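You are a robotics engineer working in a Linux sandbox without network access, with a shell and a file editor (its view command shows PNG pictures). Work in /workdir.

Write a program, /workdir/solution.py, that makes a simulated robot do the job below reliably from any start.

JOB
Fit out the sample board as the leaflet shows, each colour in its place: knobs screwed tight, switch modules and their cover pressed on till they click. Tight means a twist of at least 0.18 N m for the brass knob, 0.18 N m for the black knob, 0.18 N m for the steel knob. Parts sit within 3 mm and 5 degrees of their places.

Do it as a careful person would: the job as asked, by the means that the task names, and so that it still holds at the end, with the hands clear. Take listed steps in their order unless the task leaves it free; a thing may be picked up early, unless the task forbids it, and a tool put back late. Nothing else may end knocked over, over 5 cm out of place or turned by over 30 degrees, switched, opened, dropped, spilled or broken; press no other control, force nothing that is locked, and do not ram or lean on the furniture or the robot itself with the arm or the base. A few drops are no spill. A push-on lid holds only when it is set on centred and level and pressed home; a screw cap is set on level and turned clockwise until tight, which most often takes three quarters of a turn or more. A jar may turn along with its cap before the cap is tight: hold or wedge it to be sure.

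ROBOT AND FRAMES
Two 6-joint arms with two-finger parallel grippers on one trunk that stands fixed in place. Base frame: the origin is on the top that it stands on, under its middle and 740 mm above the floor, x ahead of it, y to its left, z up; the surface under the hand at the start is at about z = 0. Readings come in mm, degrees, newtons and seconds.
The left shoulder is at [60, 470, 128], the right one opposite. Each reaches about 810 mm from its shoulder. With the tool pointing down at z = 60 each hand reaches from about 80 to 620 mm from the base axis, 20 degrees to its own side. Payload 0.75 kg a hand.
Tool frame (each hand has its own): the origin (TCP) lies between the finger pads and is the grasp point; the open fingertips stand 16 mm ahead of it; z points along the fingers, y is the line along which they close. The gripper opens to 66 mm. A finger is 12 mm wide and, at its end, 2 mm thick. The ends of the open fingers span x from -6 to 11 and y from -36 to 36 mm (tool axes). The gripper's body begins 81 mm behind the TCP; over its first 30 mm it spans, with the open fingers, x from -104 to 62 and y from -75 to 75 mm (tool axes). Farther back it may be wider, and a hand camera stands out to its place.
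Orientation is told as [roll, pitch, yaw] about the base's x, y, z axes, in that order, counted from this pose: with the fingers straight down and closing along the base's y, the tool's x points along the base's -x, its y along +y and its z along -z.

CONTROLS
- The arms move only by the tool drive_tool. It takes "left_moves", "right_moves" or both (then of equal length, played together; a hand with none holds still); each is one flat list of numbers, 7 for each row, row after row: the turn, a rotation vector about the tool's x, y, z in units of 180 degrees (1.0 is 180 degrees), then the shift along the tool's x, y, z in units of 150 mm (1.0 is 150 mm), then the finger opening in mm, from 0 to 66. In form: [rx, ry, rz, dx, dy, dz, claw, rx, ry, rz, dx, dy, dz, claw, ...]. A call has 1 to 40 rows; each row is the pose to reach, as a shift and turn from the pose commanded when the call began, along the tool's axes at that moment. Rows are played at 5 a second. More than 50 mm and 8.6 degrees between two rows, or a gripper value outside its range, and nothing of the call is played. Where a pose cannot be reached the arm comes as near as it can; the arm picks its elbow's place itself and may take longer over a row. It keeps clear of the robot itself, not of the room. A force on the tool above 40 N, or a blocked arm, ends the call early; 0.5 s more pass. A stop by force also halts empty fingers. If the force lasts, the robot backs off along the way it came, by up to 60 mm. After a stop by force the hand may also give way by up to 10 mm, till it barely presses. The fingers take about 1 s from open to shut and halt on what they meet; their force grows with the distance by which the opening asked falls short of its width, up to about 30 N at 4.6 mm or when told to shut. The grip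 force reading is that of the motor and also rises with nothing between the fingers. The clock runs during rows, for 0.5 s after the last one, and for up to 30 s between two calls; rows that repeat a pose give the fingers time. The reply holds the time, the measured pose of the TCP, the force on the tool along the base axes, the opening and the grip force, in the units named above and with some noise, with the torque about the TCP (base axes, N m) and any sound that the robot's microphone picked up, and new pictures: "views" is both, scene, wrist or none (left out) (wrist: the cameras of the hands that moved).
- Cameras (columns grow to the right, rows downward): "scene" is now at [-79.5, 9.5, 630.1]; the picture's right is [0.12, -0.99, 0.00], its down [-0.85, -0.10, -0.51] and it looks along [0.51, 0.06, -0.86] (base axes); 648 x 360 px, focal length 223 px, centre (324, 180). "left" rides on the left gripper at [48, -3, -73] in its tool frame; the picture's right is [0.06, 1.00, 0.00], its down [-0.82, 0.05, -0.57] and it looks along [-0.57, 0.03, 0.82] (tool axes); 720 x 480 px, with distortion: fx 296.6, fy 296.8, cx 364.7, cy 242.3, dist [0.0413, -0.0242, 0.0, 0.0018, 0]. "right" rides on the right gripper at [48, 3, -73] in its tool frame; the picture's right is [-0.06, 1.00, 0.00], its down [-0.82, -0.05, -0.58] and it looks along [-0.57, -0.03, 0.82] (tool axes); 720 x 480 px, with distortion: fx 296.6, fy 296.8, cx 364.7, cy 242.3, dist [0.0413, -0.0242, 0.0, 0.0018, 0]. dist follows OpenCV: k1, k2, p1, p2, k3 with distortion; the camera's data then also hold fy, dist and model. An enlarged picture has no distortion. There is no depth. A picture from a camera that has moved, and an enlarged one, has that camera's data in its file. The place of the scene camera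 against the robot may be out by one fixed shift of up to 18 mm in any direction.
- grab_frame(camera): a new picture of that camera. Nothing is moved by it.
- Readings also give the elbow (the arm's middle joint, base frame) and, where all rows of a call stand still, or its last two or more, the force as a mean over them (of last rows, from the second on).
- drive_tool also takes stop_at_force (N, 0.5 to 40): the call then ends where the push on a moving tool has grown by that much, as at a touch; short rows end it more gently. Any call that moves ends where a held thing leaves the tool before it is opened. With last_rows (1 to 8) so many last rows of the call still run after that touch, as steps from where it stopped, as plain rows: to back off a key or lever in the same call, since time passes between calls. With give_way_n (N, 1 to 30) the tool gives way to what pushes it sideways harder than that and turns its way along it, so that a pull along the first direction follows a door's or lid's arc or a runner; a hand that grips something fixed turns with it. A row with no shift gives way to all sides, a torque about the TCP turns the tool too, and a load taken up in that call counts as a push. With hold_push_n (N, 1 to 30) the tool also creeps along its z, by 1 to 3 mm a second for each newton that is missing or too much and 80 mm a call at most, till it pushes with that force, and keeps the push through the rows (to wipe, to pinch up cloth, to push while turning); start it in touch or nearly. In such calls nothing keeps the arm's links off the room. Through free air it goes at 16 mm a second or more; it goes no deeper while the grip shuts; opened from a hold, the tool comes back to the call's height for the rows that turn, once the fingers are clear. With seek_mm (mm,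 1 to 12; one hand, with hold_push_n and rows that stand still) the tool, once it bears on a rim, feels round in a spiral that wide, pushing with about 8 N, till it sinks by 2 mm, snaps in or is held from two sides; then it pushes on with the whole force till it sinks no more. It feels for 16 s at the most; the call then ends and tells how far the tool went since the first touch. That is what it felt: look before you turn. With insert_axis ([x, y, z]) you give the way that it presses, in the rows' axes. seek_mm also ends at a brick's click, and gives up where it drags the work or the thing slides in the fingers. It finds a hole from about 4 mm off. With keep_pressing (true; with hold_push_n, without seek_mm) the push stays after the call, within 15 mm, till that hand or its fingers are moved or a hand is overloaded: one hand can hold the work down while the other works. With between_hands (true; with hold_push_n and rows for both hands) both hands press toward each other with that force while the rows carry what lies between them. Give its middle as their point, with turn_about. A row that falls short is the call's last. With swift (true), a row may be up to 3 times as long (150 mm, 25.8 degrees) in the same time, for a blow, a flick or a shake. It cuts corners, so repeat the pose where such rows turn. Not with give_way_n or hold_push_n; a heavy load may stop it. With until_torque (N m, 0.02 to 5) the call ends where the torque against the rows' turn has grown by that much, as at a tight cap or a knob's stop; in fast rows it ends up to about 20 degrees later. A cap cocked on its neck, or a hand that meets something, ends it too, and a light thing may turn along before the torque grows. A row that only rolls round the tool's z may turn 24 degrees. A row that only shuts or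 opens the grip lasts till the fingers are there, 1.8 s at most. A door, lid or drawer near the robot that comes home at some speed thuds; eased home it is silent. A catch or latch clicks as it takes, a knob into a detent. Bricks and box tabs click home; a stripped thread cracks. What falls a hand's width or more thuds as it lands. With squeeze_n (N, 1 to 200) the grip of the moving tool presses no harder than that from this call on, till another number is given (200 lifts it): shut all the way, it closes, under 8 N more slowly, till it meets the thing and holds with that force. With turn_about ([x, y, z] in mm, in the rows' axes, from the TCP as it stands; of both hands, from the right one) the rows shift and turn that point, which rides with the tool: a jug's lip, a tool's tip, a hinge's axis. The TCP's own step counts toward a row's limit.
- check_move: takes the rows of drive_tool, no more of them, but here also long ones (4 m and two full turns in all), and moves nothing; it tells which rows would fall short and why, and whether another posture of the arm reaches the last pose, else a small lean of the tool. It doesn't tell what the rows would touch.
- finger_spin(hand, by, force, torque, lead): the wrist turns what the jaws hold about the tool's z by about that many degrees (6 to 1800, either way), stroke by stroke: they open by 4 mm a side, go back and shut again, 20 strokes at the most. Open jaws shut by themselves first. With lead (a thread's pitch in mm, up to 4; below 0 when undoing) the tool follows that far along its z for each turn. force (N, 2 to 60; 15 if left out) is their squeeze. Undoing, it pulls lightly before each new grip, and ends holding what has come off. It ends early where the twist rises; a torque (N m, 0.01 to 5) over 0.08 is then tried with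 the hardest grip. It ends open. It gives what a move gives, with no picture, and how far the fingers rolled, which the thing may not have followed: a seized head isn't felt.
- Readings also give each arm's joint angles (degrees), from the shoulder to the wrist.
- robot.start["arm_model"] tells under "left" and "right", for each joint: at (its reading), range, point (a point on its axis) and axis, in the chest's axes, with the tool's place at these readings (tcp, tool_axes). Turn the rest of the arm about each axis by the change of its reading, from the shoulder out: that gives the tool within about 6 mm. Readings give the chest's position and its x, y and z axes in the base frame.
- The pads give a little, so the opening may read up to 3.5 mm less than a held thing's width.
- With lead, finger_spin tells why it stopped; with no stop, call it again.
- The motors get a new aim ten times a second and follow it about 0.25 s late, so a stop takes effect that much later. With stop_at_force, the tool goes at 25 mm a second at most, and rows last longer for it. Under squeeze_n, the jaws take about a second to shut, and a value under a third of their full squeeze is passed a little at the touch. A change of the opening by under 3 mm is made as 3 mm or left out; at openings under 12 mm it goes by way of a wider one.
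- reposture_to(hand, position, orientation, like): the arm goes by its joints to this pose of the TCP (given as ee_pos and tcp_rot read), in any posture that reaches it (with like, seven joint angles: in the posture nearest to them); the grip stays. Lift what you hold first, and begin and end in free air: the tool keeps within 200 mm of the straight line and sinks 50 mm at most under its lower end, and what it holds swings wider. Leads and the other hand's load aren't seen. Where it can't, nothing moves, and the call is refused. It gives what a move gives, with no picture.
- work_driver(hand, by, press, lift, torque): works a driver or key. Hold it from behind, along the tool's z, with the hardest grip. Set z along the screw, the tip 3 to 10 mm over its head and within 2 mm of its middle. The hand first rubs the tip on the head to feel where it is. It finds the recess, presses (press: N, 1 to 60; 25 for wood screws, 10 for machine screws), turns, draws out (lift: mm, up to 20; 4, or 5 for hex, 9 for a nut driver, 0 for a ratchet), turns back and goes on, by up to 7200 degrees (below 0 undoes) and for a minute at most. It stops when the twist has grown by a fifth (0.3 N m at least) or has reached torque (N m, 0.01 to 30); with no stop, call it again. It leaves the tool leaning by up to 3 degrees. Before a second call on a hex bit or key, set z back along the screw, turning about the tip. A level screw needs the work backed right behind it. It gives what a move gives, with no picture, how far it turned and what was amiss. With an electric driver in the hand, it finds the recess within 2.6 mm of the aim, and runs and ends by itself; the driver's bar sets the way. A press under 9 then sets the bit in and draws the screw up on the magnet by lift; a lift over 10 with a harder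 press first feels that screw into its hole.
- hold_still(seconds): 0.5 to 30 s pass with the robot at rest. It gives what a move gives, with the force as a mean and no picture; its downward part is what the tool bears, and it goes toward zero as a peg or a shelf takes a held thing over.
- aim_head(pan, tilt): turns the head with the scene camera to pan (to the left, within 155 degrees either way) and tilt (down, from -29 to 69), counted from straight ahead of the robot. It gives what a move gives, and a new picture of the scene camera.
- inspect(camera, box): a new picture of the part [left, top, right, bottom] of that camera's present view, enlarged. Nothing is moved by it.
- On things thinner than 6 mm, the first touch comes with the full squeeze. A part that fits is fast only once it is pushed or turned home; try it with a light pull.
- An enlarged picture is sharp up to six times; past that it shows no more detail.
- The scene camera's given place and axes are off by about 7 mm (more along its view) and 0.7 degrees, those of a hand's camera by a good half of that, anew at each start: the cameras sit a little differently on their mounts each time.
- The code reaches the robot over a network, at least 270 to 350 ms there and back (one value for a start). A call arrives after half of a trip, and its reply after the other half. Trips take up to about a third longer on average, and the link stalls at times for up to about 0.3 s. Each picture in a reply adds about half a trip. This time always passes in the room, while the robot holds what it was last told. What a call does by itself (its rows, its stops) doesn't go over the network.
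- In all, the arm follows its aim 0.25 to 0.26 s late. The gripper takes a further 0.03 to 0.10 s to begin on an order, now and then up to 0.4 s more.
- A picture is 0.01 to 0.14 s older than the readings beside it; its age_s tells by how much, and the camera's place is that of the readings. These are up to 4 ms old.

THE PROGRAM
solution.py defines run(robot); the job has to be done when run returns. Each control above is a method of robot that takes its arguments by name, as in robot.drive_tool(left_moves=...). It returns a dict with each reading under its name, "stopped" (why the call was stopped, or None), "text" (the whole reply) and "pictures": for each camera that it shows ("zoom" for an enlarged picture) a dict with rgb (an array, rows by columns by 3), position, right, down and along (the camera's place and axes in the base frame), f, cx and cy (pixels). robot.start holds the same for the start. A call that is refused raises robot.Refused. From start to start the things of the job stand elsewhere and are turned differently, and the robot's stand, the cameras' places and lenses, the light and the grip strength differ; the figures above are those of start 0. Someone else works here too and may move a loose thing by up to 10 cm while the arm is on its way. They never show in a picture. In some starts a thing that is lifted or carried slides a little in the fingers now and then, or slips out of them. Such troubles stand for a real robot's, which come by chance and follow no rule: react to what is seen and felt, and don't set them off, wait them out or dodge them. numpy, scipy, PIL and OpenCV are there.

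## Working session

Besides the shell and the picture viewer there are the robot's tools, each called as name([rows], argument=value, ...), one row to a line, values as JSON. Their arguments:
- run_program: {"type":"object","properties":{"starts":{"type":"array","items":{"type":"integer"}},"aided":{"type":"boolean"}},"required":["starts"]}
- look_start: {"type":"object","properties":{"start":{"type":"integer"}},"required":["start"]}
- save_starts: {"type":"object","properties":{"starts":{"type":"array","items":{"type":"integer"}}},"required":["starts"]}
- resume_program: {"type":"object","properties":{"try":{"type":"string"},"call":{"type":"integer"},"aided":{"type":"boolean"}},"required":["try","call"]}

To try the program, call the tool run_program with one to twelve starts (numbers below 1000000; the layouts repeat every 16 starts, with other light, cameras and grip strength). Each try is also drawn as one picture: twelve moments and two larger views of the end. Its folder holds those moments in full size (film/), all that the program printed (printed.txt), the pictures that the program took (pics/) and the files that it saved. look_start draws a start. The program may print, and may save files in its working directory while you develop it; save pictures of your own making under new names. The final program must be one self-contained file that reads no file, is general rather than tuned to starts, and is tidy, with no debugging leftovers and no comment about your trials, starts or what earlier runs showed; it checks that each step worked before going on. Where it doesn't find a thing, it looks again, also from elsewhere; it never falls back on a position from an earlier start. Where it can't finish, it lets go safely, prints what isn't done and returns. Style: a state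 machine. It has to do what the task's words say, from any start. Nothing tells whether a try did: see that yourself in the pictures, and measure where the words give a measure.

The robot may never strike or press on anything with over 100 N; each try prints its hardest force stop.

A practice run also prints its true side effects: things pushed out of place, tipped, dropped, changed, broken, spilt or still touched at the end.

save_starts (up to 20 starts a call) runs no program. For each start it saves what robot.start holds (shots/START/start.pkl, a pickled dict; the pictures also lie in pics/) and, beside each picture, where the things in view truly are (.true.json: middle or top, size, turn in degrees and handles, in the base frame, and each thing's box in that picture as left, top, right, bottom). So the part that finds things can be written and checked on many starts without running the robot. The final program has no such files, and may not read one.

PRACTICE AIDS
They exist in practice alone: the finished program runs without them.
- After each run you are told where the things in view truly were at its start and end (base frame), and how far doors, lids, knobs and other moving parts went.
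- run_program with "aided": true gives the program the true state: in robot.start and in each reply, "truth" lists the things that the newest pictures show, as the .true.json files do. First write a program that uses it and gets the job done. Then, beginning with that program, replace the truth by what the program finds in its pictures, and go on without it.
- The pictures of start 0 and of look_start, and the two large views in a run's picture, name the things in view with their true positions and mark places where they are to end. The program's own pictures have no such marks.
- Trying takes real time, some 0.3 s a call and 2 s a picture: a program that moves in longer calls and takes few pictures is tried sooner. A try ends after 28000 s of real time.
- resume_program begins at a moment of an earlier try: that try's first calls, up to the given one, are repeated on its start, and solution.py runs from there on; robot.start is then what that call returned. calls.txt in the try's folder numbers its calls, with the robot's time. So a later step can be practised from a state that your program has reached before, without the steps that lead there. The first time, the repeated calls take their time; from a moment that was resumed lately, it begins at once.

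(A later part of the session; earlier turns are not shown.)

```bash
cd /workdir; cat src/k_job.py
```

```text
# ---------------------------------------------------------------------------------------------
# The job
# ---------------------------------------------------------------------------------------------

TIGHT_TORQUE = 0.18
MOST_FAILURES = 10


class Job(Planner):
    """The state machine. Each state does one step, checks it, and returns the next state."""

    def __init__(self, robot):
        super().__init__(robot)
        self.part = self.arm = self.grasp = self.stopover = self.local_board = None
        self.calibrated, self.setbacks, self.inspections = False, 0, 0
        self.spin, self.clicks, self.drag = 0, 0, 0.0
        self.leads, self.swept = [], False

    def run(self):
        state = self.prepare
        while state is not None:
            dbg_state(self, state)
            try:
                state = state()
            except Setback as setback:
                print(f"{state.__name__}: {setback}")
                dbg('SETBACK', state.__name__, setback)
                self.setbacks += 1
                if self.part is not None:
                    self.part.failures += 1
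                state = self.recover if self.setbacks < MOST_FAILURES + 4 else self.finish

    # Getting to know the table

    def prepare(self):
        """Moves the arms out of sight, finds the board, and measures how the cameras and arms are off."""
        for arm in self.arms:
            self.park(arm)
        self.link.call("aim_head", pan=0, tilt=58 + 3 * (self.setbacks % 3))
        self.board = self.scene_error = None
        self.fit_mounts()
        self.survey()
        self.calibrate()
        self.calibrated = True
        return self.look_over

    def look_over(self):
        """Takes stock of the table before the next part."""
        self.survey()
        self.table_before, self.setbacks = self.table, 0
        return self.choose

    def choose(self):
        """Takes up the next part in the leaflet's order and plans how to move it."""
        self.part = part = next((part for part in self.parts if not part.done), None)
        if part is None:
            return self.inspect
        if part.failures >= MOST_FAILURES or dbg_stop(part):
            return self.finish
        if part.placed:
            return self.revisit
        if part.pose is None:
            return self.search
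        ways = self.ways_to_place(part, part.pose)
        if not ways or ways[0][0] > 25:
            ways += self.ways_by_stopover(part)
        for cost, grasp, stopover in by_cost(ways)[:12]:
            self.park(self.other(grasp.arm))
            if grasp.arm.accepts([grasp.hand(part.pose, back) for back in (HOVER, 0)]):
                dbg('CHOOSE', part.name, grasp.arm.side, cost, grasp.spin, grasp.lean, grasp.opening, stopover is not None and untwist(stopover))
                self.arm, self.grasp, self.stopover = grasp.arm, grasp, stopover
                return self.approach
            dbg('  refused', grasp.arm.side, cost, grasp.spin, grasp.lean)
        part.lose(part.pose)
        raise Setback(f"the {part.name} cannot be reached")

    # Looking for a part that is not where it should be

    def search(self):
        """Lists the spots where the scene camera shows something that may be the part."""
        self.survey()
        part, overview = self.part, self.table.views[0]
        if part.pose is not None:
            return self.choose
        spots = odd_spots(self.table, self.table_before, part, self.board_blocks(), self.explained())[:4]
        self.leads = [(overview.eye, spot, self.zoom(overview, spot, 0.25)) for spot in spots]
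        if part.last_seen is not None:
            spot = part.last_seen[:3, 3]
            self.leads.insert(2, (spot + 500 * UP, spot, self.zoom(overview, spot, 0.25)))
        self.swept = False
        dbg('  leads', *[lead[1][:2] for lead in self.leads])
        return self.examine

    def sweep(self):
        """Looks over the table with the hands' cameras, for what the scene camera cannot see."""
        self.swept = True
        for arm in self.arms:
            self.arm = arm
            self.park(self.other(arm))
            for x, y, yaw in ((400, 330, 0), (330, 150, -20), (220, 200, -90), (220, 300, -160), (250, 450, 60)):
                joints = self.lookout(arm, planar(x, arm.sign * y, 230, arm.sign * yaw) @ FLIP)
                if joints is not None:
                    arm.travel(joints, self.blocks())
                    table = TableMap([arm.look()])
                    known = self.explained() + self.board_blocks() + POLE_BLOCKS + BASE_BLOCKS
                    self.leads += [(table.views[0].eye, spot, None) for spot in odd_spots(table, None, self.part, [], known)[:1]]
        return self.examine

    def examine(self):
        """Has a close look at the next spot where the part may be."""
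        part = self.part
        if not self.leads:
            if not self.swept:
                return self.sweep
            part.failures += 3
            raise Setback(f"the {part.name} is not to be found")
        eye, spot, overview = self.leads.pop(0)
        relief = Relief(spot, self.board, self.blocks(part)[1:])
        spot = relief.along_sight(eye, spot, 0.7 * part.shape.height)
        self.arm = min(self.arms, key=lambda arm: np.linalg.norm(arm.shoulder - spot))
        views = self.views_of(self.arm, spot) + [view for view in [overview] if view is not None]
        if len(views) < 2:
            return self.examine
        near = self.hiding(part, shift(*spot) @ inverse(part.shape.middle))
        fit = fit_fallen(views, part, relief, spot, near, self.board @ part.place)
        dbg('  examined', spot, '->', (fit.pose @ part.shape.middle)[:3, 3], 'yaw', yaw_of(fit.pose), 'tilt', tilt_of(fit.pose), fit.support, fit.strength, fit.count)
        for view in views: dbg_fit('fallen', view, part.wire, fit.pose)
        if fit.support < 0.55 or fit.strength < 0.45:
            return self.examine
        missing = [one for one in self.parts if one.shape is part.shape and one.pose is None and not one.placed]
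        part = likeliest(self.table, missing, fit.pose)
        even = np.ptp(relief.at(carry(fit.pose, part.shape.hull))) < 1
        part.pose = levelled(fit.pose, fit.pose[2, 3]) if tilt_of(fit.pose) < (8 if even else 2.5) else fit.pose
        if part.shape is DOOR:
            part.pose = face_hole(views, part.pose)
        part.astray = False
        part.placed = part.examined = self.in_place(part)
        return self.choose if part is self.part else self.examine

    # Taking a part

    def sight_part(self, reach):
        """Finds the part with the hand's camera; tells how far it is from where it was thought to be."""
        part, view = self.part, self.arm.look()
        fit = self.see_part(view, part, reach)
        if fit.support < 0.55:
            part.lose(part.pose)
            raise Setback(f"the {part.name} is not where it was")
        before, part.pose = part.pose, face_hole([view], fit.pose) if part.shape is DOOR else fit.pose
        change = offset(part.pose, before)
        return np.linalg.norm(change[:2]), np.linalg.norm(change[3:])

    def approach(self):
        """Brings the open hand over the part."""
        arm, part, grasp = self.arm, self.part, self.grasp
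        arm.claw = grasp.opening
        arm.travel(arm.need(grasp.hand(part.pose, HOVER)), self.blocks())
        if max(self.sight_part(16)) > 8:
            part.failures += 1
            return self.choose
        arm.move(grasp.hand(part.pose, part.shape.grip_depth + 12))
        self.sight_part(3)
        return self.take

    def take(self):
        """Lowers the fingers beside the part, shuts them and lifts it."""
        arm, part, grasp = self.arm, self.part, self.grasp
        pose, hand, above = part.pose, grasp.hand(part.pose), grasp.hand(part.pose, part.shape.grip_depth + 7)
        part.lose(pose)
        arm.move(above)
        arm.settle(above, 1.5, 1.5, sag=3)
        arm.move(hand, 6)
        if not arm.settle(hand, 1.3, 1.5, 5, sag=1.8) and not arm.settle(hand, 3, 3, 0, sag=3.5):
            raise Setback(f"the fingers do not get down beside the {part.name}")
        slip = untwist(inverse(arm.hand) @ hand) * [1, 0, 1, 0, 1, 0]
        arm.grip(0, 6)
        dbg('  grip', arm.opening, arm.link.last[arm.side + '_gripper_force'])
        if not arm.holds(grasp.width):
            raise Setback(f"the fingers did not shut on the {part.name}")
        arm.load, arm.width, arm.held = part, grasp.width, twist(slip) @ inverse(grasp.hold)
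        arm.move(arm.within_reach(shift(z=22) @ arm.hand))
        self.sight_load()
        return self.bring if self.stopover is None else self.set_down

    def sight_load(self):
        view = self.arm.look()
        if not self.see_held(view, self.arm):
            raise Setback(f"the {self.part.name} is not as it should be between the fingers")
        return view

    def set_down(self):
        """Rests the part on a stopover and lets go of it."""
        arm, part, spot = self.arm, self.part, self.stopover
        arm.travel(arm.need(shift(z=25) @ spot @ inverse(arm.held)), self.blocks())
        view = arm.look()
        sure = self.see_held(view, arm)
        if carry(spot, part.shape.hull)[:, 2].min() > 5:
            about = shift(*(inverse(self.board) @ spot)[:3, 3])
            spot = inverse(self.board) @ spot
            spot = self.see_board(view, arm, self.board, about) @ spot
        down = spot @ inverse(arm.held)
        if sure:
            arm.move(shift(z=7) @ down)
            arm.settle(shift(z=7) @ down, 2.0, 1.5, sag=3)
        for height in range(0 if sure else 21, -7, -3):
            arm.move(shift(z=height) @ down, 3, push=3.0)
            dbg('  set down', offset(arm.hand, down))
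            if arm.hand[2, 3] > down[2, 3] + height + (-1.5 if sure else 2.5):
                break
        pose = arm.hand @ arm.held
        self.let_go()
        if sure and tilt_of(spot) < 5:
            part.pose, part.astray = levelled(pose, self.stopover[2, 3]), False
        else:
            part.lose(pose)
        return self.choose

    def let_go(self):
        """Stops pushing, opens the fingers and draws them back."""
        arm = self.arm
        arm.load = None
        arm.relax()
        arm.grip(arm.opening + 12)
        self.draw_back()

    def draw_back(self):
        arm, start = self.arm, self.arm.hand
        arm.move(arm.within_reach(start @ shift(z=-14)), 5, learn=False, rest=0)
        arm.move(arm.within_reach(start @ shift(z=-HOVER)), learn=not arm.lost_aim)
        arm.restore_aim()

    # Putting it in its place

    def place_at(self, height):
        """A frame straight over the part's place, at some height over the table, turned as the hand is to be."""
        return self.local_board @ shift(z=height - self.part.place[2, 3]) @ self.part.place @ turn_z(self.spin)

    def over_place(self, height):
        """The hand's pose that holds the part's underside there. The hand will turn a knob, so it has to be upright."""
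        held = self.arm.held @ turn_z(self.grasp.spin)
        if self.part.shape is KNOB:
            held = frame(FLIP[:3, :3], held[:3, 3])
        return self.place_at(height) @ inverse(held)

    def over_part(self, back=0.0):
        """The pose of the empty hand at the part in its place."""
        return self.place_at(self.part.place[2, 3] + back) @ upright_grip(self.part.shape)

    def height(self):
        """How high the underside of the held part is over the table."""
        return (inverse(self.local_board) @ self.arm.hand @ self.arm.held)[2, 3]

    def sight_place(self):
        self.local_board = self.see_board(self.sight_load(), self.arm, self.local_board, self.part.place)

    def bring(self):
        """Carries the part to its place and looks at that. A door, which blocks the view, stops short for the look."""
        arm, part = self.arm, self.part
        self.local_board, self.clicks = self.board, self.link.clicks
        self.spin = self.grasp.spin if part.shape is DOOR else self.arm_for_place(part, arm)[1]
        short = shift(*self.board[:3, 0] * (-30 if part.shape is DOOR else 0))
        arm.travel(arm.need(arm.within_reach(short @ self.over_place(ENTRY[part.shape] + 18))), self.blocks())
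        self.sight_place()
        return self.insert

    def line_up(self):
        """Holds the part just over its place, as exactly as the arm can."""
        arm, entry = self.arm, ENTRY[self.part.shape]
        arm.move(self.over_place(entry + 7), 6)
        self.sight_place()
        arm.settle(self.over_place(entry + 4), 0.6, 0.7, 6, sag=2)

    def circle(self, radius, push):
        """Feels round the place's middle while it pushes lightly."""
        arm, hand = self.arm, self.over_place(self.height())
        turns = np.radians(np.arange(0, 406, 45)) if radius else []
        poses = [shift(radius * math.cos(turn), radius * math.sin(turn)) @ hand for turn in turns]
        arm.follow([arm.need(pose) for pose in poses + [hand] for _ in range(2)], push=push)
        dbg('  circle', radius, 'height', self.height(), 'miss', offset(arm.hand, self.over_place(self.height())), arm.force)

    def lower(self, floor, good_enough):
        """Lowers the part step by step; where it is held up, circles till it goes on. Tells if it got down.

        Once the part is in its pocket or on its stud, those know better than the camera where it belongs.
        """
        arm, radii = self.arm, [0.0, 1.2, 2.0, 3.0]
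        for _ in range(14):
            before = self.height()
            arm.move(self.over_place(max(floor, before - 6)), 2.0, learn=False)
            dbg('  lower', self.height(), 'miss', offset(arm.hand, self.over_place(self.height())), arm.force)
            while before - 1.5 < self.height() >= good_enough:
                if not radii:
                    return False
                self.circle(radii.pop(0), 5.0)
            if self.height() < good_enough:
                return True
            miss = offset(arm.hand, self.over_place(self.height()))[:2]
            if self.height() < ENTRY[self.part.shape] - 4 and math.hypot(*miss) > 1.5:
                self.local_board = shift(*0.7 * miss) @ self.local_board
        return False

    def insert(self):
        """Lowers the part into its place; a knob goes on its stud and has to catch the thread."""
        part, floor = self.part, self.part.place[2, 3]
        for attempt in range(2 if part.shape is KNOB else 3):
            self.line_up()
            if part.shape is KNOB:
                if tilt_of(self.arm.held @ FLIP) > 4:
                    raise Setback(f"the {part.name} is askew between the fingers")
                self.lower(floor + 2, STUD_TOP + 0.5)
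                self.circle(1.2 * attempt, 4.0)
                part.placed = True
                part.placed = self.thread_catches()
            elif self.lower(floor - 1, floor + 3.0):
                self.circle(0, 6.0)
                part.placed = True
            if part.placed:
                self.let_go()
                return self.check
        raise Setback(f"the {part.name} does not go in")

    def thread_catches(self):
        """Gives the knob its first turn and tries it with a light pull."""
        arm = self.arm
        arm.roll(150 - arm.joints[5], until_torque=0.15)
        self.drag = float(np.clip(arm.resistance, 0.03, 0.09))
        before, hand = self.height(), arm.hand
        for lift in (1.5, 3.0, 5.0):
            arm.move(shift(z=lift) @ hand, 2.5, learn=False)
            dbg('  pull', lift, before, self.height() - before, self.drag, arm.force)
            if self.height() - before < 0.25 * lift and (arm.force[2] < -6 or lift > 2):
                return True
        arm.move(shift(z=10) @ hand, 4, learn=False)
        arm.restore_aim()
        return False

    def revisit(self):
        """Brings the empty hand back over a part that is in its place."""
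        self.arm, self.spin = self.arm_for_place(self.part)
        self.local_board = self.board
        self.park(self.other(self.arm))
        self.arm.travel(self.arm.need(self.arm.within_reach(self.over_part(HOVER))), self.blocks())
        return self.check

    def check(self):
        """Looks whether the part sits in its place, and goes on to fasten it if it needs that."""
        arm, part = self.arm, self.part
        if arm.opening < part.shape.size[1] + 8:
            arm.grip(part.shape.size[1] + 14)
        view = arm.look()
        self.local_board = self.see_board(view, arm, self.local_board, part.place, part)
        if not self.sits(view, part, self.local_board) and not part.examined:
            part.lose(self.board @ part.place)
            raise Setback(f"the {part.name} does not sit in its place")
        if part.shape in (STONE, DOOR) or part.fastened:
            part.done = True
            return self.look_over
        return self.screw if part.shape is KNOB else self.press

    # Fastening it

    def grip_knob(self, wound):
        """Shuts the fingers on the knob on its stud, with the last joint wound to some angle."""
        arm = self.arm
        arm.relax()
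        arm.grip(KNOB.size[1] + 13, 1)
        arm.roll(wound - arm.aim[5])
        for _ in range(2):
            self.spin = wrap(self.spin + arm.need(self.over_part(2))[5] - wound)
        hand = self.over_part(2)
        if not arm.settle(hand, 0.7, 1.0, 5, sag=1.8) and not arm.settle(hand, 2.0, 2.5, 3, sag=3.5):
            raise Setback("the fingers do not get down beside the knob")
        arm.grip(0, 2)
        if not arm.holds(KNOB.size[1]):
            raise Setback("the fingers did not shut on the knob")

    def screw(self):
        """Runs the knob down its thread, stroke by stroke, till the twist rises."""
        arm = self.arm
        arm.move(self.over_part(22))
        arm.settle(self.over_part(22), 1.5, 1.5, sag=3)
        arm.move(self.over_part(2), 6)
        for _ in range(12):
            self.grip_knob(-150)
            reply = arm.roll(300, until_torque=0.1)
            dbg('  stroke', arm.joints[5], arm.resistance, offset(arm.hand, self.over_part(2))[:3], arm.force)
            if reply["stopped"] or arm.resistance > self.drag + 0.12:
                self.let_go()
                return self.tighten
            self.drag = (self.drag + arm.resistance) / 2
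        part = self.part
        self.let_go()
        part.lose(self.board @ part.place)
        raise Setback(f"the {part.name} does not get tight")

    def tighten(self):
        """Takes a fresh, centred grip and twists in small steps till the torque is well over what is asked."""
        arm, part = self.arm, self.part
        self.spin = self.arm_for_place(part, arm)[1]
        arm.move(arm.within_reach(self.over_part(30)))
        self.local_board = self.see_board(arm.look(), arm, self.local_board, part.place)
        arm.move(self.over_part(22))
        arm.move(self.over_part(2), 6)
        self.grip_knob(arm.joints[5])
        twists, reached = [0.0], 0.0
        while len(twists) < 18 and reached < 1.45 * TIGHT_TORQUE:
            arm.roll(1.5, rest=3)
            twists.append(arm.resistance - self.drag)
            reached = np.mean(sorted(twists)[-2:])
        dbg('  twists', np.array(twists), self.drag, offset(arm.hand, self.over_part(2))[:3])
        self.let_go()
        if reached < 1.15 * TIGHT_TORQUE:
            raise Setback(f"the {part.name} is not tight yet")
        part.fastened = True
        return self.check

    def press(self):
        """Presses on the part with the fingertips, harder and harder, till it clicks."""
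        arm, part = self.arm, self.part
        if self.link.clicks == self.clicks:
            arm.grip(40 if part.shape is COVER else 0, 2)
            top = self.over_part(part.shape.grip_depth)
            above = shift(z=16 if part.shape is COVER else 8) @ top
            arm.move(above)
            arm.settle(above, 1.0, 1.5, sag=2)
            arm.move(shift(z=1) @ top, 2.5, learn=False)
            for push in range(6, 40, 4):
                arm.follow([arm.need(shift(z=arm.hand[2, 3] - top[2, 3]) @ top)] * 2, push=push)
                dbg('  press', push, offset(arm.hand, top), arm.force)
                if self.link.clicks > self.clicks or arm.force[2] > 33:
                    break
            arm.relax()
            self.draw_back()
        if self.link.clicks == self.clicks:
            raise Setback(f"the {part.name} did not click")
        part.fastened = True
        return self.check

    # When something has gone wrong, and at the end

    def recover(self):
        """Gets the hand empty and clear of the work."""
        arm = self.arm
        if not self.calibrated:
            return self.prepare
        if arm is not None and arm.load is not None:
            part = arm.load
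            if not arm.holds(arm.width):
                part.lose(arm.hand @ arm.held)
                arm.load = None
                self.draw_back()
                return self.choose
            if not part.placed:
                arm.move(arm.within_reach(shift(z=max(0.0, 75 - (arm.hand @ arm.held)[2, 3])) @ arm.hand), 6, learn=False)
                arm.restore_aim()
                spots = self.spots_for_load(self.grasp)
                if spots:
                    self.stopover = spots[3 * (self.setbacks - 1) % len(spots)]
                    return self.set_down
                raise Setback(f"there is no room to put the {part.name} down")
        if arm is not None and not arm.parked:
            self.let_go()
        if self.part is not None and self.part.placed:
            self.survey()
        return self.choose

    def inspect(self):
        """Looks whether all parts still sit in their places, and has those seen to that do not."""
        self.inspections += 1
        for part in self.parts if self.inspections < 3 else ():
            view = sharpest(self.table.views, self.pose_of(part)[:3, 3])
            edges, blocks = self.board_edges(self.board, part)
            board = refine([view], edges, self.board, self.board, [2, 2, 1, 0.2, 0.2, 0.4], (4, 3, 2, 1.5), blocks).pose
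            part.done = self.sits(view, part, board)
        return self.finish if all(part.done for part in self.parts) else self.choose

    def finish(self):
        """Leaves the hands empty and clear, and tells how things stand."""
        for arm in self.arms:
            try:
                if arm.load is not None:
                    self.arm = arm
                    self.put_down_here()
                self.park(arm)
            except Setback as setback:
                print(f"finish: {setback}")
        missing = [part.name for part in self.parts if not part.done]
        print("Not done: " + ", ".join(missing) if missing else "The sample board is fitted out.")

    def put_down_here(self):
        """Lowers what the hand holds till something bears it, and lets go."""
        arm = self.arm
        arm.load, hand = None, arm.hand
        for depth in range(3, int(hand[2, 3] - FINGERTIP), 3):
            arm.move(shift(z=-depth) @ hand, 3, push=3.0)
            if arm.hand[2, 3] > hand[2, 3] - depth + 2.5:
                break
        self.let_go()


def run(robot):
    Job(robot).run()
```

```bash
cd /workdir; cat src/i_shop.py src/z_debug.py
```

```text
# ---------------------------------------------------------------------------------------------
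# The workshop
# ---------------------------------------------------------------------------------------------

PARK = (300.0, 520.0, 280.0)
PROUD = {KNOB: 4.5, MODULE: 1.0, COVER: 1.0}


class Workshop:
    """What is known of the table, and the ways to look at it."""

    def __init__(self, robot):
        self.link = Link(robot)
        self.arms = [Arm(self.link, side) for side in ("left", "right")]
        self.parts = parts_in_order()
        self.board = self.leaflet = self.scene_error = self.table = self.table_before = None

    def blocks(self, without=None):
        """Everything that a hand has to keep clear of."""
        fittings = [Block(self.board @ shift(DOOR_ROW + HOLE_X, y, BOARD_TOP), (7, 7, STUD_TOP - BOARD_TOP))
                    for y in COLUMNS[:3]] + [Block(self.board @ shift(DOOR_ROW, COLUMNS[3]), (94, 46, FRAME_TOP))]
        parts = [Block(self.pose_of(part), part.shape.size) for part in self.parts
                 if part is not without and (part.placed or part.pose is not None)]
        return [board_block(self.board), *fittings, *parts, *leaflet_blocks(self.leaflet), *POLE_BLOCKS, *BASE_BLOCKS]

    def other(self, arm):
        return self.arms[arm is self.arms[0]]

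    def pose_of(self, part):
        return self.board @ part.place if part.placed else part.pose

    def board_edges(self, board, without=None):
        """The edges of the board and of the parts in it, and the blocks that hide some of them."""
        placed = [part for part in self.parts if part.placed and part is not without]
        tops = [part.shape.edges.only(part.shape.edges.point[:, 2] > part.shape.height - 0.5).moved(part.place, 0.4)
                for part in placed if part.shape is not KNOB]
        blocks = [block for part in placed for block in solid_blocks(part.shape, board @ part.place, -3.2)]
        blocks += [Block(part.pose, part.shape.size) for part in self.parts
                   if not part.placed and part.pose is not None and part is not without]
        return Edges.join([BOARD_EDGES] + tops), blocks

    # The scene camera

    def scene_view(self, picture):
        return View(picture, (np.eye(4) if self.scene_error is None else self.scene_error) @ camera_pose(picture))

    def zoom(self, overview, point, share):
        """An enlarged view about a point; share tells its half width as a share of the focal length."""
        size = np.array(overview.rgb.shape[1::-1])
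        half = np.minimum(share * overview.focal[0] / size[0], 0.5) * size
        middle = np.clip(overview.pixels(np.array(point, float)), half, size - half)
        box = [int(value) for value in (*(middle - half), *(middle + half))]
        return self.scene_view(self.link.call("inspect", camera="scene", box=box)["pictures"]["zoom"])

    def scene_views(self):
        """An overview and six enlarged tiles of the table."""
        overview = self.scene_view(self.link.call("grab_frame", camera="scene")["pictures"]["scene"])
        return [overview] + [self.zoom(overview, (x, y, 10), share)
                             for x, share in ((560, 0.40), (330, 0.48), (90, 0.56)) for y in (310, -310)]

    def board_blocks(self):
        return [board_block(self.board)] + [Block(self.pose_of(part), part.shape.size)
                                            for part in self.parts if part.placed]

    def survey_board(self, views):
        """Finds the board. The first time, that also tells how the scene camera is off."""
        edges, _ = self.board_edges(np.eye(4))
        first = self.scene_error is None
        sigma = [30, 30, 12, 1, 1, 4] if first else [30, 30, 0.5, 0.1, 0.1, 4]
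        if self.board is not None:
            fit = refine(views[1:], edges, self.board, self.board, sigma, (4, 3, 2, 1.5))
            change = offset(fit.pose, self.board)
            dbg('survey board still', change, fit.support)
            if fit.support > 0.6 and np.linalg.norm(change[:2]) < 3.5 and abs(change[5]) < 1:
                return
        fit = find_board(TableMap(views), edges, sigma)
        dbg('survey board', untwist(fit.pose), fit.support)
        if fit.support < 0.45:
            raise Setback("the board is not to be seen")
        self.board = levelled(fit.pose, 0)
        if first:
            self.scene_error = self.board @ inverse(fit.pose)
            for view in views:
                view.pose = self.scene_error @ view.pose

    def survey(self):
        """Parks both arms and finds the board, the leaflet and the parts that stand on the table."""
        for arm in self.arms:
            self.park(arm)
        views = self.scene_views()
        self.survey_board(views)
        self.leaflet = find_leaflet(views, self.leaflet)
        self.table, masks = TableMap(views), self.board_blocks()
        loose = [part for part in self.parts if not part.placed]
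        found = sight_parts(self.table, loose, masks, masks[:1] + leaflet_blocks(self.leaflet))
        for part in loose:
            if part.pose is not None:
                part.last_seen = part.pose
            part.pose = found[part].pose if part in found and not part.astray else None
            if part not in found or part.last_seen is None or np.linalg.norm(offset(found[part].pose, part.last_seen)[:2]) > 5: dbg('  ', part.name, part in found and (untwist(found[part].pose)[[0, 1, 5]], found[part].score))

    def explained(self):
        return leaflet_blocks(self.leaflet) + [Block(part.pose, part.shape.size) for part in self.parts
                                               if not part.placed and part.pose is not None]

    # The hand cameras

    def fit_mounts(self):
        for arm in self.arms:
            pictures, openings = [], []
            for opening in (26.0, WIDE_OPEN):
                arm.grip(opening, 6)
                pictures.append(arm.picture())
                openings.append(arm.opening)
            mount, support = fit_mount(pictures, openings, arm.nominal_mount)
            dbg('mount', arm.side, untwist(mount @ inverse(arm.nominal_mount)), support)
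            if support < 0.5:
                raise Setback(f"the {arm.side} fingers are not to be made out")
            arm.mount = mount

    def lookout(self, arm, pose):
        """Joint values for a hand that looks down from a pose, or from nearer its shoulder; None if there are none."""
        for _ in range(9):
            joints = arm.solve(pose)
            if joints is not None and joints[2] > 40 and arm.gaps([joints], self.blocks(), WIDE_OPEN).min() > 25:
                return joints
            pose = shift(*(-20 * unit(pose[:2, 3] - arm.shoulder[:2]))) @ pose
        return None

    def calibration_poses(self, arm):
        """Poses from which a hand sees much of the board, from different sides and distances."""
        toward = unit(self.board[:2, 3] - arm.shoulder[:2])
        heading = math.degrees(math.atan2(toward[1], toward[0]))
        spots = [(-70, 70, 170, 0), (-70, 0, 100, 25), (-80, 130, 95, -25), (30, 130, 105, -85), (50, 90, 125, -125)]
        poses = [self.board @ planar(x, arm.sign * y, z, arm.sign * yaw) @ FLIP for x, y, z, yaw in spots]
        poses.append(planar(*(arm.shoulder[:2] + 270 * toward), 150, heading) @ turn_y(-12) @ FLIP)
        return [joints for joints in (self.lookout(arm, pose) for pose in poses) if joints is not None]

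    def views_of(self, arm, spot):
        """Looks at a spot from several sides with one hand's camera."""
        toward, views = spot[:2] - arm.shoulder[:2], []
        heading = math.degrees(math.atan2(toward[1], toward[0]))
        self.park(self.other(arm))
        arm.claw = WIDE_OPEN
        for turn, height in ((-60, 75), (0, 110), (60, 75), (130, 90), (-130, 90)):
            joints = self.lookout(arm, planar(*spot[:2], spot[2] + height, heading + turn) @ shift(-15) @ FLIP)
            if joints is not None and len(views) < 3:
                arm.travel(joints, self.blocks() + [Block(shift(*spot[:2]), (90, 90, spot[2] + 25))])
                views.append(arm.look())
        return views

    def calibrate(self):
        """Learns, from views of the board, how each hand's true pose differs from its readings."""
        shots, board = [], self.board
        for arm in self.arms:
            for joints in self.calibration_poses(arm):
                arm.travel(joints, self.blocks())
                view, known = arm.look(), sum(shot[0] is arm for shot in shots)
                if known:
                    moves, blur, sigma = grid(span(18, 2), span(18, 2), span(10, 5), span(3, 1.5)), 4, [15, 15, 15, 3, 3, 3]
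                else:
                    moves, blur, sigma = grid(span(48, 4), span(48, 4), span(24, 8), span(9, 3)), 7, [30, 30, 30, 6, 6, 6]
                fit = locate(view, BOARD_EDGES, board, sigma, moves, blur, keep=3 if known else 8)
                dbg('cal', arm.side, untwist(inverse(board) @ fit.pose), fit.support, fit.count, fit.spread(sigma))
                dbg_fit('cal', view, BOARD_EDGES, fit.pose)
                if fit.support > 0.7 and fit.count > 80:
                    shots.append((arm, arm.joints, inverse(fit.pose) @ arm.hand))
                    board = self.fit_errors(shots)
            if sum(shot[0] is arm for shot in shots) < 3:
                raise Setback(f"the {arm.side} hand does not see the board well enough")
            self.park(arm)
        change = board @ inverse(self.board)
        self.board, self.scene_error = board, change @ self.scene_error
        self.leaflet = None if self.leaflet is None else change @ self.leaflet
        for part in self.parts:
            part.pose = None if part.pose is None else change @ part.pose

    def fit_errors(self, shots):
        """Fits the board's place and each arm's errors to hand poses that were measured against the board."""
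        usual = np.r_[[3.0] * 6, 1.5, 1.5, 1.5, 0.15, 0.15, 0.15, 0.7, 0.4, 1.0, 0.25, 0.25, 0.25]

        def residuals(values):
            board, errors = self.board @ planar(values[0], values[1], 0, values[2]), []
            for index, arm in enumerate(self.arms):
                arm.set_errors(values[3 + 18 * index:21 + 18 * index])
            for arm, joints, hand in shots:
                ahead = shift(z=hand[2, 3] - BOARD_TOP)
                errors.append(offset(arm.hand_at(joints) @ ahead, board @ hand @ ahead) / [.6, .6, .6, .15, .15, .15])
            return np.r_[np.concatenate(errors), values / np.r_[12, 12, 0.7, usual, usual]]

        values = least_squares(residuals, np.zeros(39), loss="soft_l1", f_scale=2.0).x
        dbg('   errors', values[:3], shots[-1][0].errors, np.abs(residuals(values)[:6 * len(shots)]).max())
        residuals(values)
        return self.board @ planar(values[0], values[1], 0, values[2])

    def park(self, arm):
        if not arm.parked:
            joints = arm.unchain(shift(PARK[0], arm.sign * PARK[1], PARK[2]) @ FLIP)
            if self.board is None:
                arm.reposture(joints)
            else:
                arm.travel(joints, self.blocks())
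            arm.parked = True

    def hiding(self, part, pose):
        """The things near a pose that may hide some of a part that lies there."""
        low = carry(pose, part.shape.hull)[:, 2].min()
        return [block for block in self.blocks(part) if block.distance(pose[:3, 3]) < 120
                and block.pose[2, 3] + block.half[2] > low + 8]

    def see_part(self, view, part, reach):
        """Fits a part that lies within reach of where it is thought to."""
        shape, pose, near = part.shape, part.pose, self.hiding(part, part.pose)
        about = shift(*(pose @ shape.middle)[:3, 3])
        edges, level = part.edges_at(pose).moved(inverse(about) @ pose), tilt_of(pose) < 2.5
        moves = grid(span(reach, 1.5), span(reach, 1.5), [0], span(15, 3) if shape.period or not level else [0])
        sigma = [10, 10, 1.0, 0.4, 0.4, 10] if level else [10, 10, 1.5, 2, 2, 10]
        fit = locate(view, edges, about, sigma, moves, 3.5, near)
        dbg('  see', part.name, untwist(inverse(about) @ fit.pose), fit.support, fit.strength, fit.count)
        dbg_fit('part', view, edges, fit.pose, near)
        fit.pose = fit.pose @ inverse(about) @ pose
        return fit

    def see_held(self, view, arm):
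        """Updates where the part sits between the fingers; tells if it could be made out."""
        part, prior = arm.load, arm.hand @ arm.held
        edges = part.edges if tilt_of(arm.held @ FLIP) < 35 else part.wire
        fit = fit_held(View(view.picture, view.pose), edges, arm.hand, prior, edges is not KNOB_OUTLINE)
        dbg('  held', 'change', untwist(inverse(arm.hand) @ fit.pose @ inverse(arm.held)), fit.support, fit.strength, fit.count)
        dbg_fit('held', view, edges, fit.pose)
        if fit.support > 0.45:
            arm.held = inverse(arm.hand) @ fit.pose
        return fit.support > 0.45

    def see_board(self, view, arm, prior, about, without=None):
        """The board's pose as this arm would have it near the point about (in the board's frame)."""
        edges, blocks = self.board_edges(prior, without)
        if arm.load is not None:
            blocks += solid_blocks(arm.load.shape, arm.hand @ arm.held, 2.0)
        edges, start = edges.moved(inverse(about)), prior @ about
        edges = edges.only(np.linalg.norm(edges.point[:, :2], axis=1) < 220)
        edges = edges.only(np.bincount(edges.group, view.visible(edges.moved(start), blocks))[edges.group] >= 8)
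        sigma = [1.0, 1.0, 1.0, 0.2, 0.2, 0.3]
        fit = refine([view], edges, start, start, sigma, (4, 3, 2, 1.5), blocks)
        if fit.support < 0.6 and view.visible(edges.moved(start), blocks).sum() > 40:
            sigma = [5, 5, 2, 0.3, 0.3, 1.5]
            fit = locate(view, edges, start, sigma, grid(span(8, 1), span(8, 1), span(3, 3), span(1, 1)), 3.0, blocks)
            if fit.support < 0.55 or fit.spread(sigma)[:2].max() > 0.6:
                dbg_fit('board', view, edges, start, blocks)
                raise Setback("the board is not where it was")
        dbg('  board', untwist(inverse(start) @ fit.pose), fit.support, fit.count, fit.spread(sigma))
        dbg_fit('board', view, edges, fit.pose, blocks)
        self.board = levelled(fit.pose @ inverse(about), 0)
        return fit.pose @ inverse(about)

    def in_place(self, part):
        """Whether the pose in which a part was found is that of its place."""
        error = offset(part.pose, self.board @ part.place)
        square = part.shape is KNOB or (abs(wrap(error[5], part.shape.period)) < 4 and tilt_of(part.pose) < 3)
        return (square and math.hypot(*error[:2]) < 3 and abs(error[2]) < 2.2 + 1.3 * PROUD.get(part.shape, 0)
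                and tilt_of(part.pose) < 10)

    def sits(self, view, part, board):
        """Whether a picture shows a part in its place; one that is not yet fastened stands a little proud."""
        proud = 0.0 if part.fastened else PROUD.get(part.shape, 0.0)
        expected, shape = board @ part.place @ shift(z=proud), part.shape
        edges = part.edges.only(part.edges.point[:, 2] > shape.height / 2)
        blocks = [Block(board @ other.place, other.shape.size - 2) for other in self.parts
                  if other.placed and other is not part and other.shape is not COVER]
        fit = refine([view], edges, expected, expected, [0.7, 0.7, 1 + proud / 2, 0.7, 0.7, 1], (5, 3, 2, 1.5), blocks)
        error = untwist(inverse(expected) @ fit.pose)
        if shape is KNOB:  # Its size says little about its distance, and it cannot be lower than its seat.
            ray = carry(inverse(expected), view.eye) - shape.height * UP
            error[:3] -= ray * (error[:3] @ (ray * [1, 1, 0.1])) / (ray @ (ray * [1, 1, 0.1]))
            error[2] = max(error[2], error[2] / 2)
        dbg('  sits', part.name, error, fit.support, fit.strength, fit.count)
        dbg_fit('part', view, edges, fit.pose, blocks)
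        return (fit.support > (0.45 if shape is KNOB else 0.6) and math.hypot(*error[:2]) < 2.2
                and abs(error[2]) < 2.2 + proud and np.abs(error[3:]).max() < 3)




import pickle, traceback, time, base64
np.set_printoptions(precision=2, suppress=True, linewidth=250)
_D = dict(n=0, t=0.0, lines=open('trace.txt', 'w'), fits=[], calls=[], pic=None, job=None, pics=0, snaps={})
STOP_AT = None
RESUME = None
def _fmt(a):
    if isinstance(a, (float, np.floating)): return f'{a:.2f}'
    if isinstance(a, tuple): return '(' + ' '.join(_fmt(x) for x in a) + ')'
    if isinstance(a, np.ndarray) and a.ndim == 1: return '[' + ' '.join(f'{x:.2f}' for x in a) + ']'
    return str(a)
def dbg(*a):
    _D['lines'].write(f"{_D['n']:4d} {_D['t']:5.0f} " + ' '.join(_fmt(x) for x in a) + '\n'); _D['lines'].flush()
def dbg_stop(part): return STOP_AT is not None and STOP_AT in part.name
def dbg_fit(tag, view, edges, pose, blocks=()):
    _D['fits'].append(dict(tag=tag, n=_D['n'], pic=view.meta, cam=view.pose, open=np.packbits(view.open > .5), edges=edges.__dict__, pose=pose,
                           blocks=[(b.pose, b.half) for b in blocks], part=_D['job'].part and _D['job'].part.name))
_view = View.__init__
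def _view_init(self, picture, pose):
    _view(self, picture, pose); self.meta = {a: b for a, b in picture.items() if a != 'rgb'}
View.__init__ = _view_init
_call = Link.call
def _logged(self, name, **k):
    try: r = _call(self, name, **k)
    except Setback as e: dbg('   >> REFUSED', e); raise
    _D['n'] += 1; _D['t'] = self.last['time_s']
    for c, p in r.get('pictures', {}).items(): p['index'] = _D['pics']; p['n'] = _D['n']; _D['pics'] += 1
    _D['calls'].append(dict({a: b for a, b in r.items() if a != 'pictures'}, call=name, args=k, n=_D['n'], pics=[{a: b for a, b in p.items() if a != 'rgb'} for p in r.get('pictures', {}).values()]))
    t = r.get('text', '')
    extra = [l for l in t.split('\n') if l and not l.startswith(('left_', 'right_', 'chest', 'head', 'time_s', 'truth', 'left joints allow', 'right joints allow'))]
    if name not in ('grab_frame', 'inspect', 'check_move', 'aim_head') and (r.get('stopped') or extra): dbg('   >>', name, r.get('stopped'), ' | '.join(extra)[:400])
    return r
Link.call = _logged
_SH = dict(STONE=STONE, DOOR=DOOR, KNOB=KNOB, MODULE=MODULE, COVER=COVER)
def _pack(v, job):
    if isinstance(v, Arm): return ('@arm', job.arms.index(v))
    if isinstance(v, Part): return ('@part', job.parts.index(v))
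    if isinstance(v, Shape): return ('@shape', [k for k in _SH if _SH[k] is v][0])
    if isinstance(v, Link): return ('@link',)
    if isinstance(v, (TableMap, View)): return None
    if isinstance(v, tuple): return tuple(_pack(x, job) for x in v)
    if isinstance(v, list): return [_pack(x, job) for x in v]
    if type(v).__name__ in ('Grasp', 'Block'): return ('@obj', type(v).__name__, {k: _pack(x, job) for k, x in v.__dict__.items()})
    if callable(v): return ('@state', v.__name__)
    return v
def _unpack(v, job):
    if isinstance(v, list): return [_unpack(x, job) for x in v]
    if isinstance(v, tuple) and v and isinstance(v[0], str) and v[0].startswith('@'):
        if v[0] == '@obj':
            o = object.__new__(globals()[v[1]]); o.__dict__.update({k: _unpack(x, job) for k, x in v[2].items()}); return o
        return {'@arm': lambda: job.arms[v[1]], '@part': lambda: job.parts[v[1]], '@shape': lambda: _SH[v[1]], '@link': lambda: job.link, '@state': lambda: getattr(job, v[1])}[v[0]]()
    return v
def dbg_state(job, state):
    d = lambda o, skip=(): {k: _pack(v, job) for k, v in o.__dict__.items() if k not in skip}
    _D['snaps'][_D['n'], state.__name__] = pickle.dumps(dict(state=state.__name__, n=_D['n'], clicks=job.link.clicks, job=d(job, ('arms', 'parts')), arms=[d(a) for a in job.arms],
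        parts=[d(p, ('place', 'finish', 'name', 'edges', 'wire')) for p in job.parts], last={k: v for k, v in job.link.last.items() if k not in ('pictures', 'truth')}))
    dbg('STATE', state.__name__, job.part and job.part.name)
def run(robot):
    first = None
    if RESUME:
        S = pickle.loads(base64.b64decode(RESUME))
        class _R:
            start = dict(S['last'], pictures={s: dict(right=[1, 0, 0], down=[0, 1, 0], along=[0, 0, 1], position=[0, 0, 0]) for s in ('left', 'right')})
            def __getattr__(self, k): return getattr(robot, k)
        job = _D['job'] = Job(_R()); _D['n'] = S['n']
        for o, d in zip([job] + job.arms + job.parts, [S['job']] + S['arms'] + S['parts']): o.__dict__.update({k: _unpack(v, job) for k, v in d.items()})
        job.link.clicks = S.get('clicks', 0)
        first = getattr(job, S['state'])
        job.prepare = first
    else:
        job = _D['job'] = Job(robot)
    try: globals().get('EXPERIMENT', Job.run)(job)
    except Exception: dbg(traceback.format_exc()); print(traceback.format_exc()[-900:])
    finally:
        pickle.dump(dict(fits=_D['fits'], calls=_D['calls'], snaps=_D['snaps'], pics=_D['pics'], truth=robot.start.get('truth'), arms=[(a.mount, a.errors, a.trim) for a in job.arms], board=job.board), open('log.pkl', 'wb'))
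```

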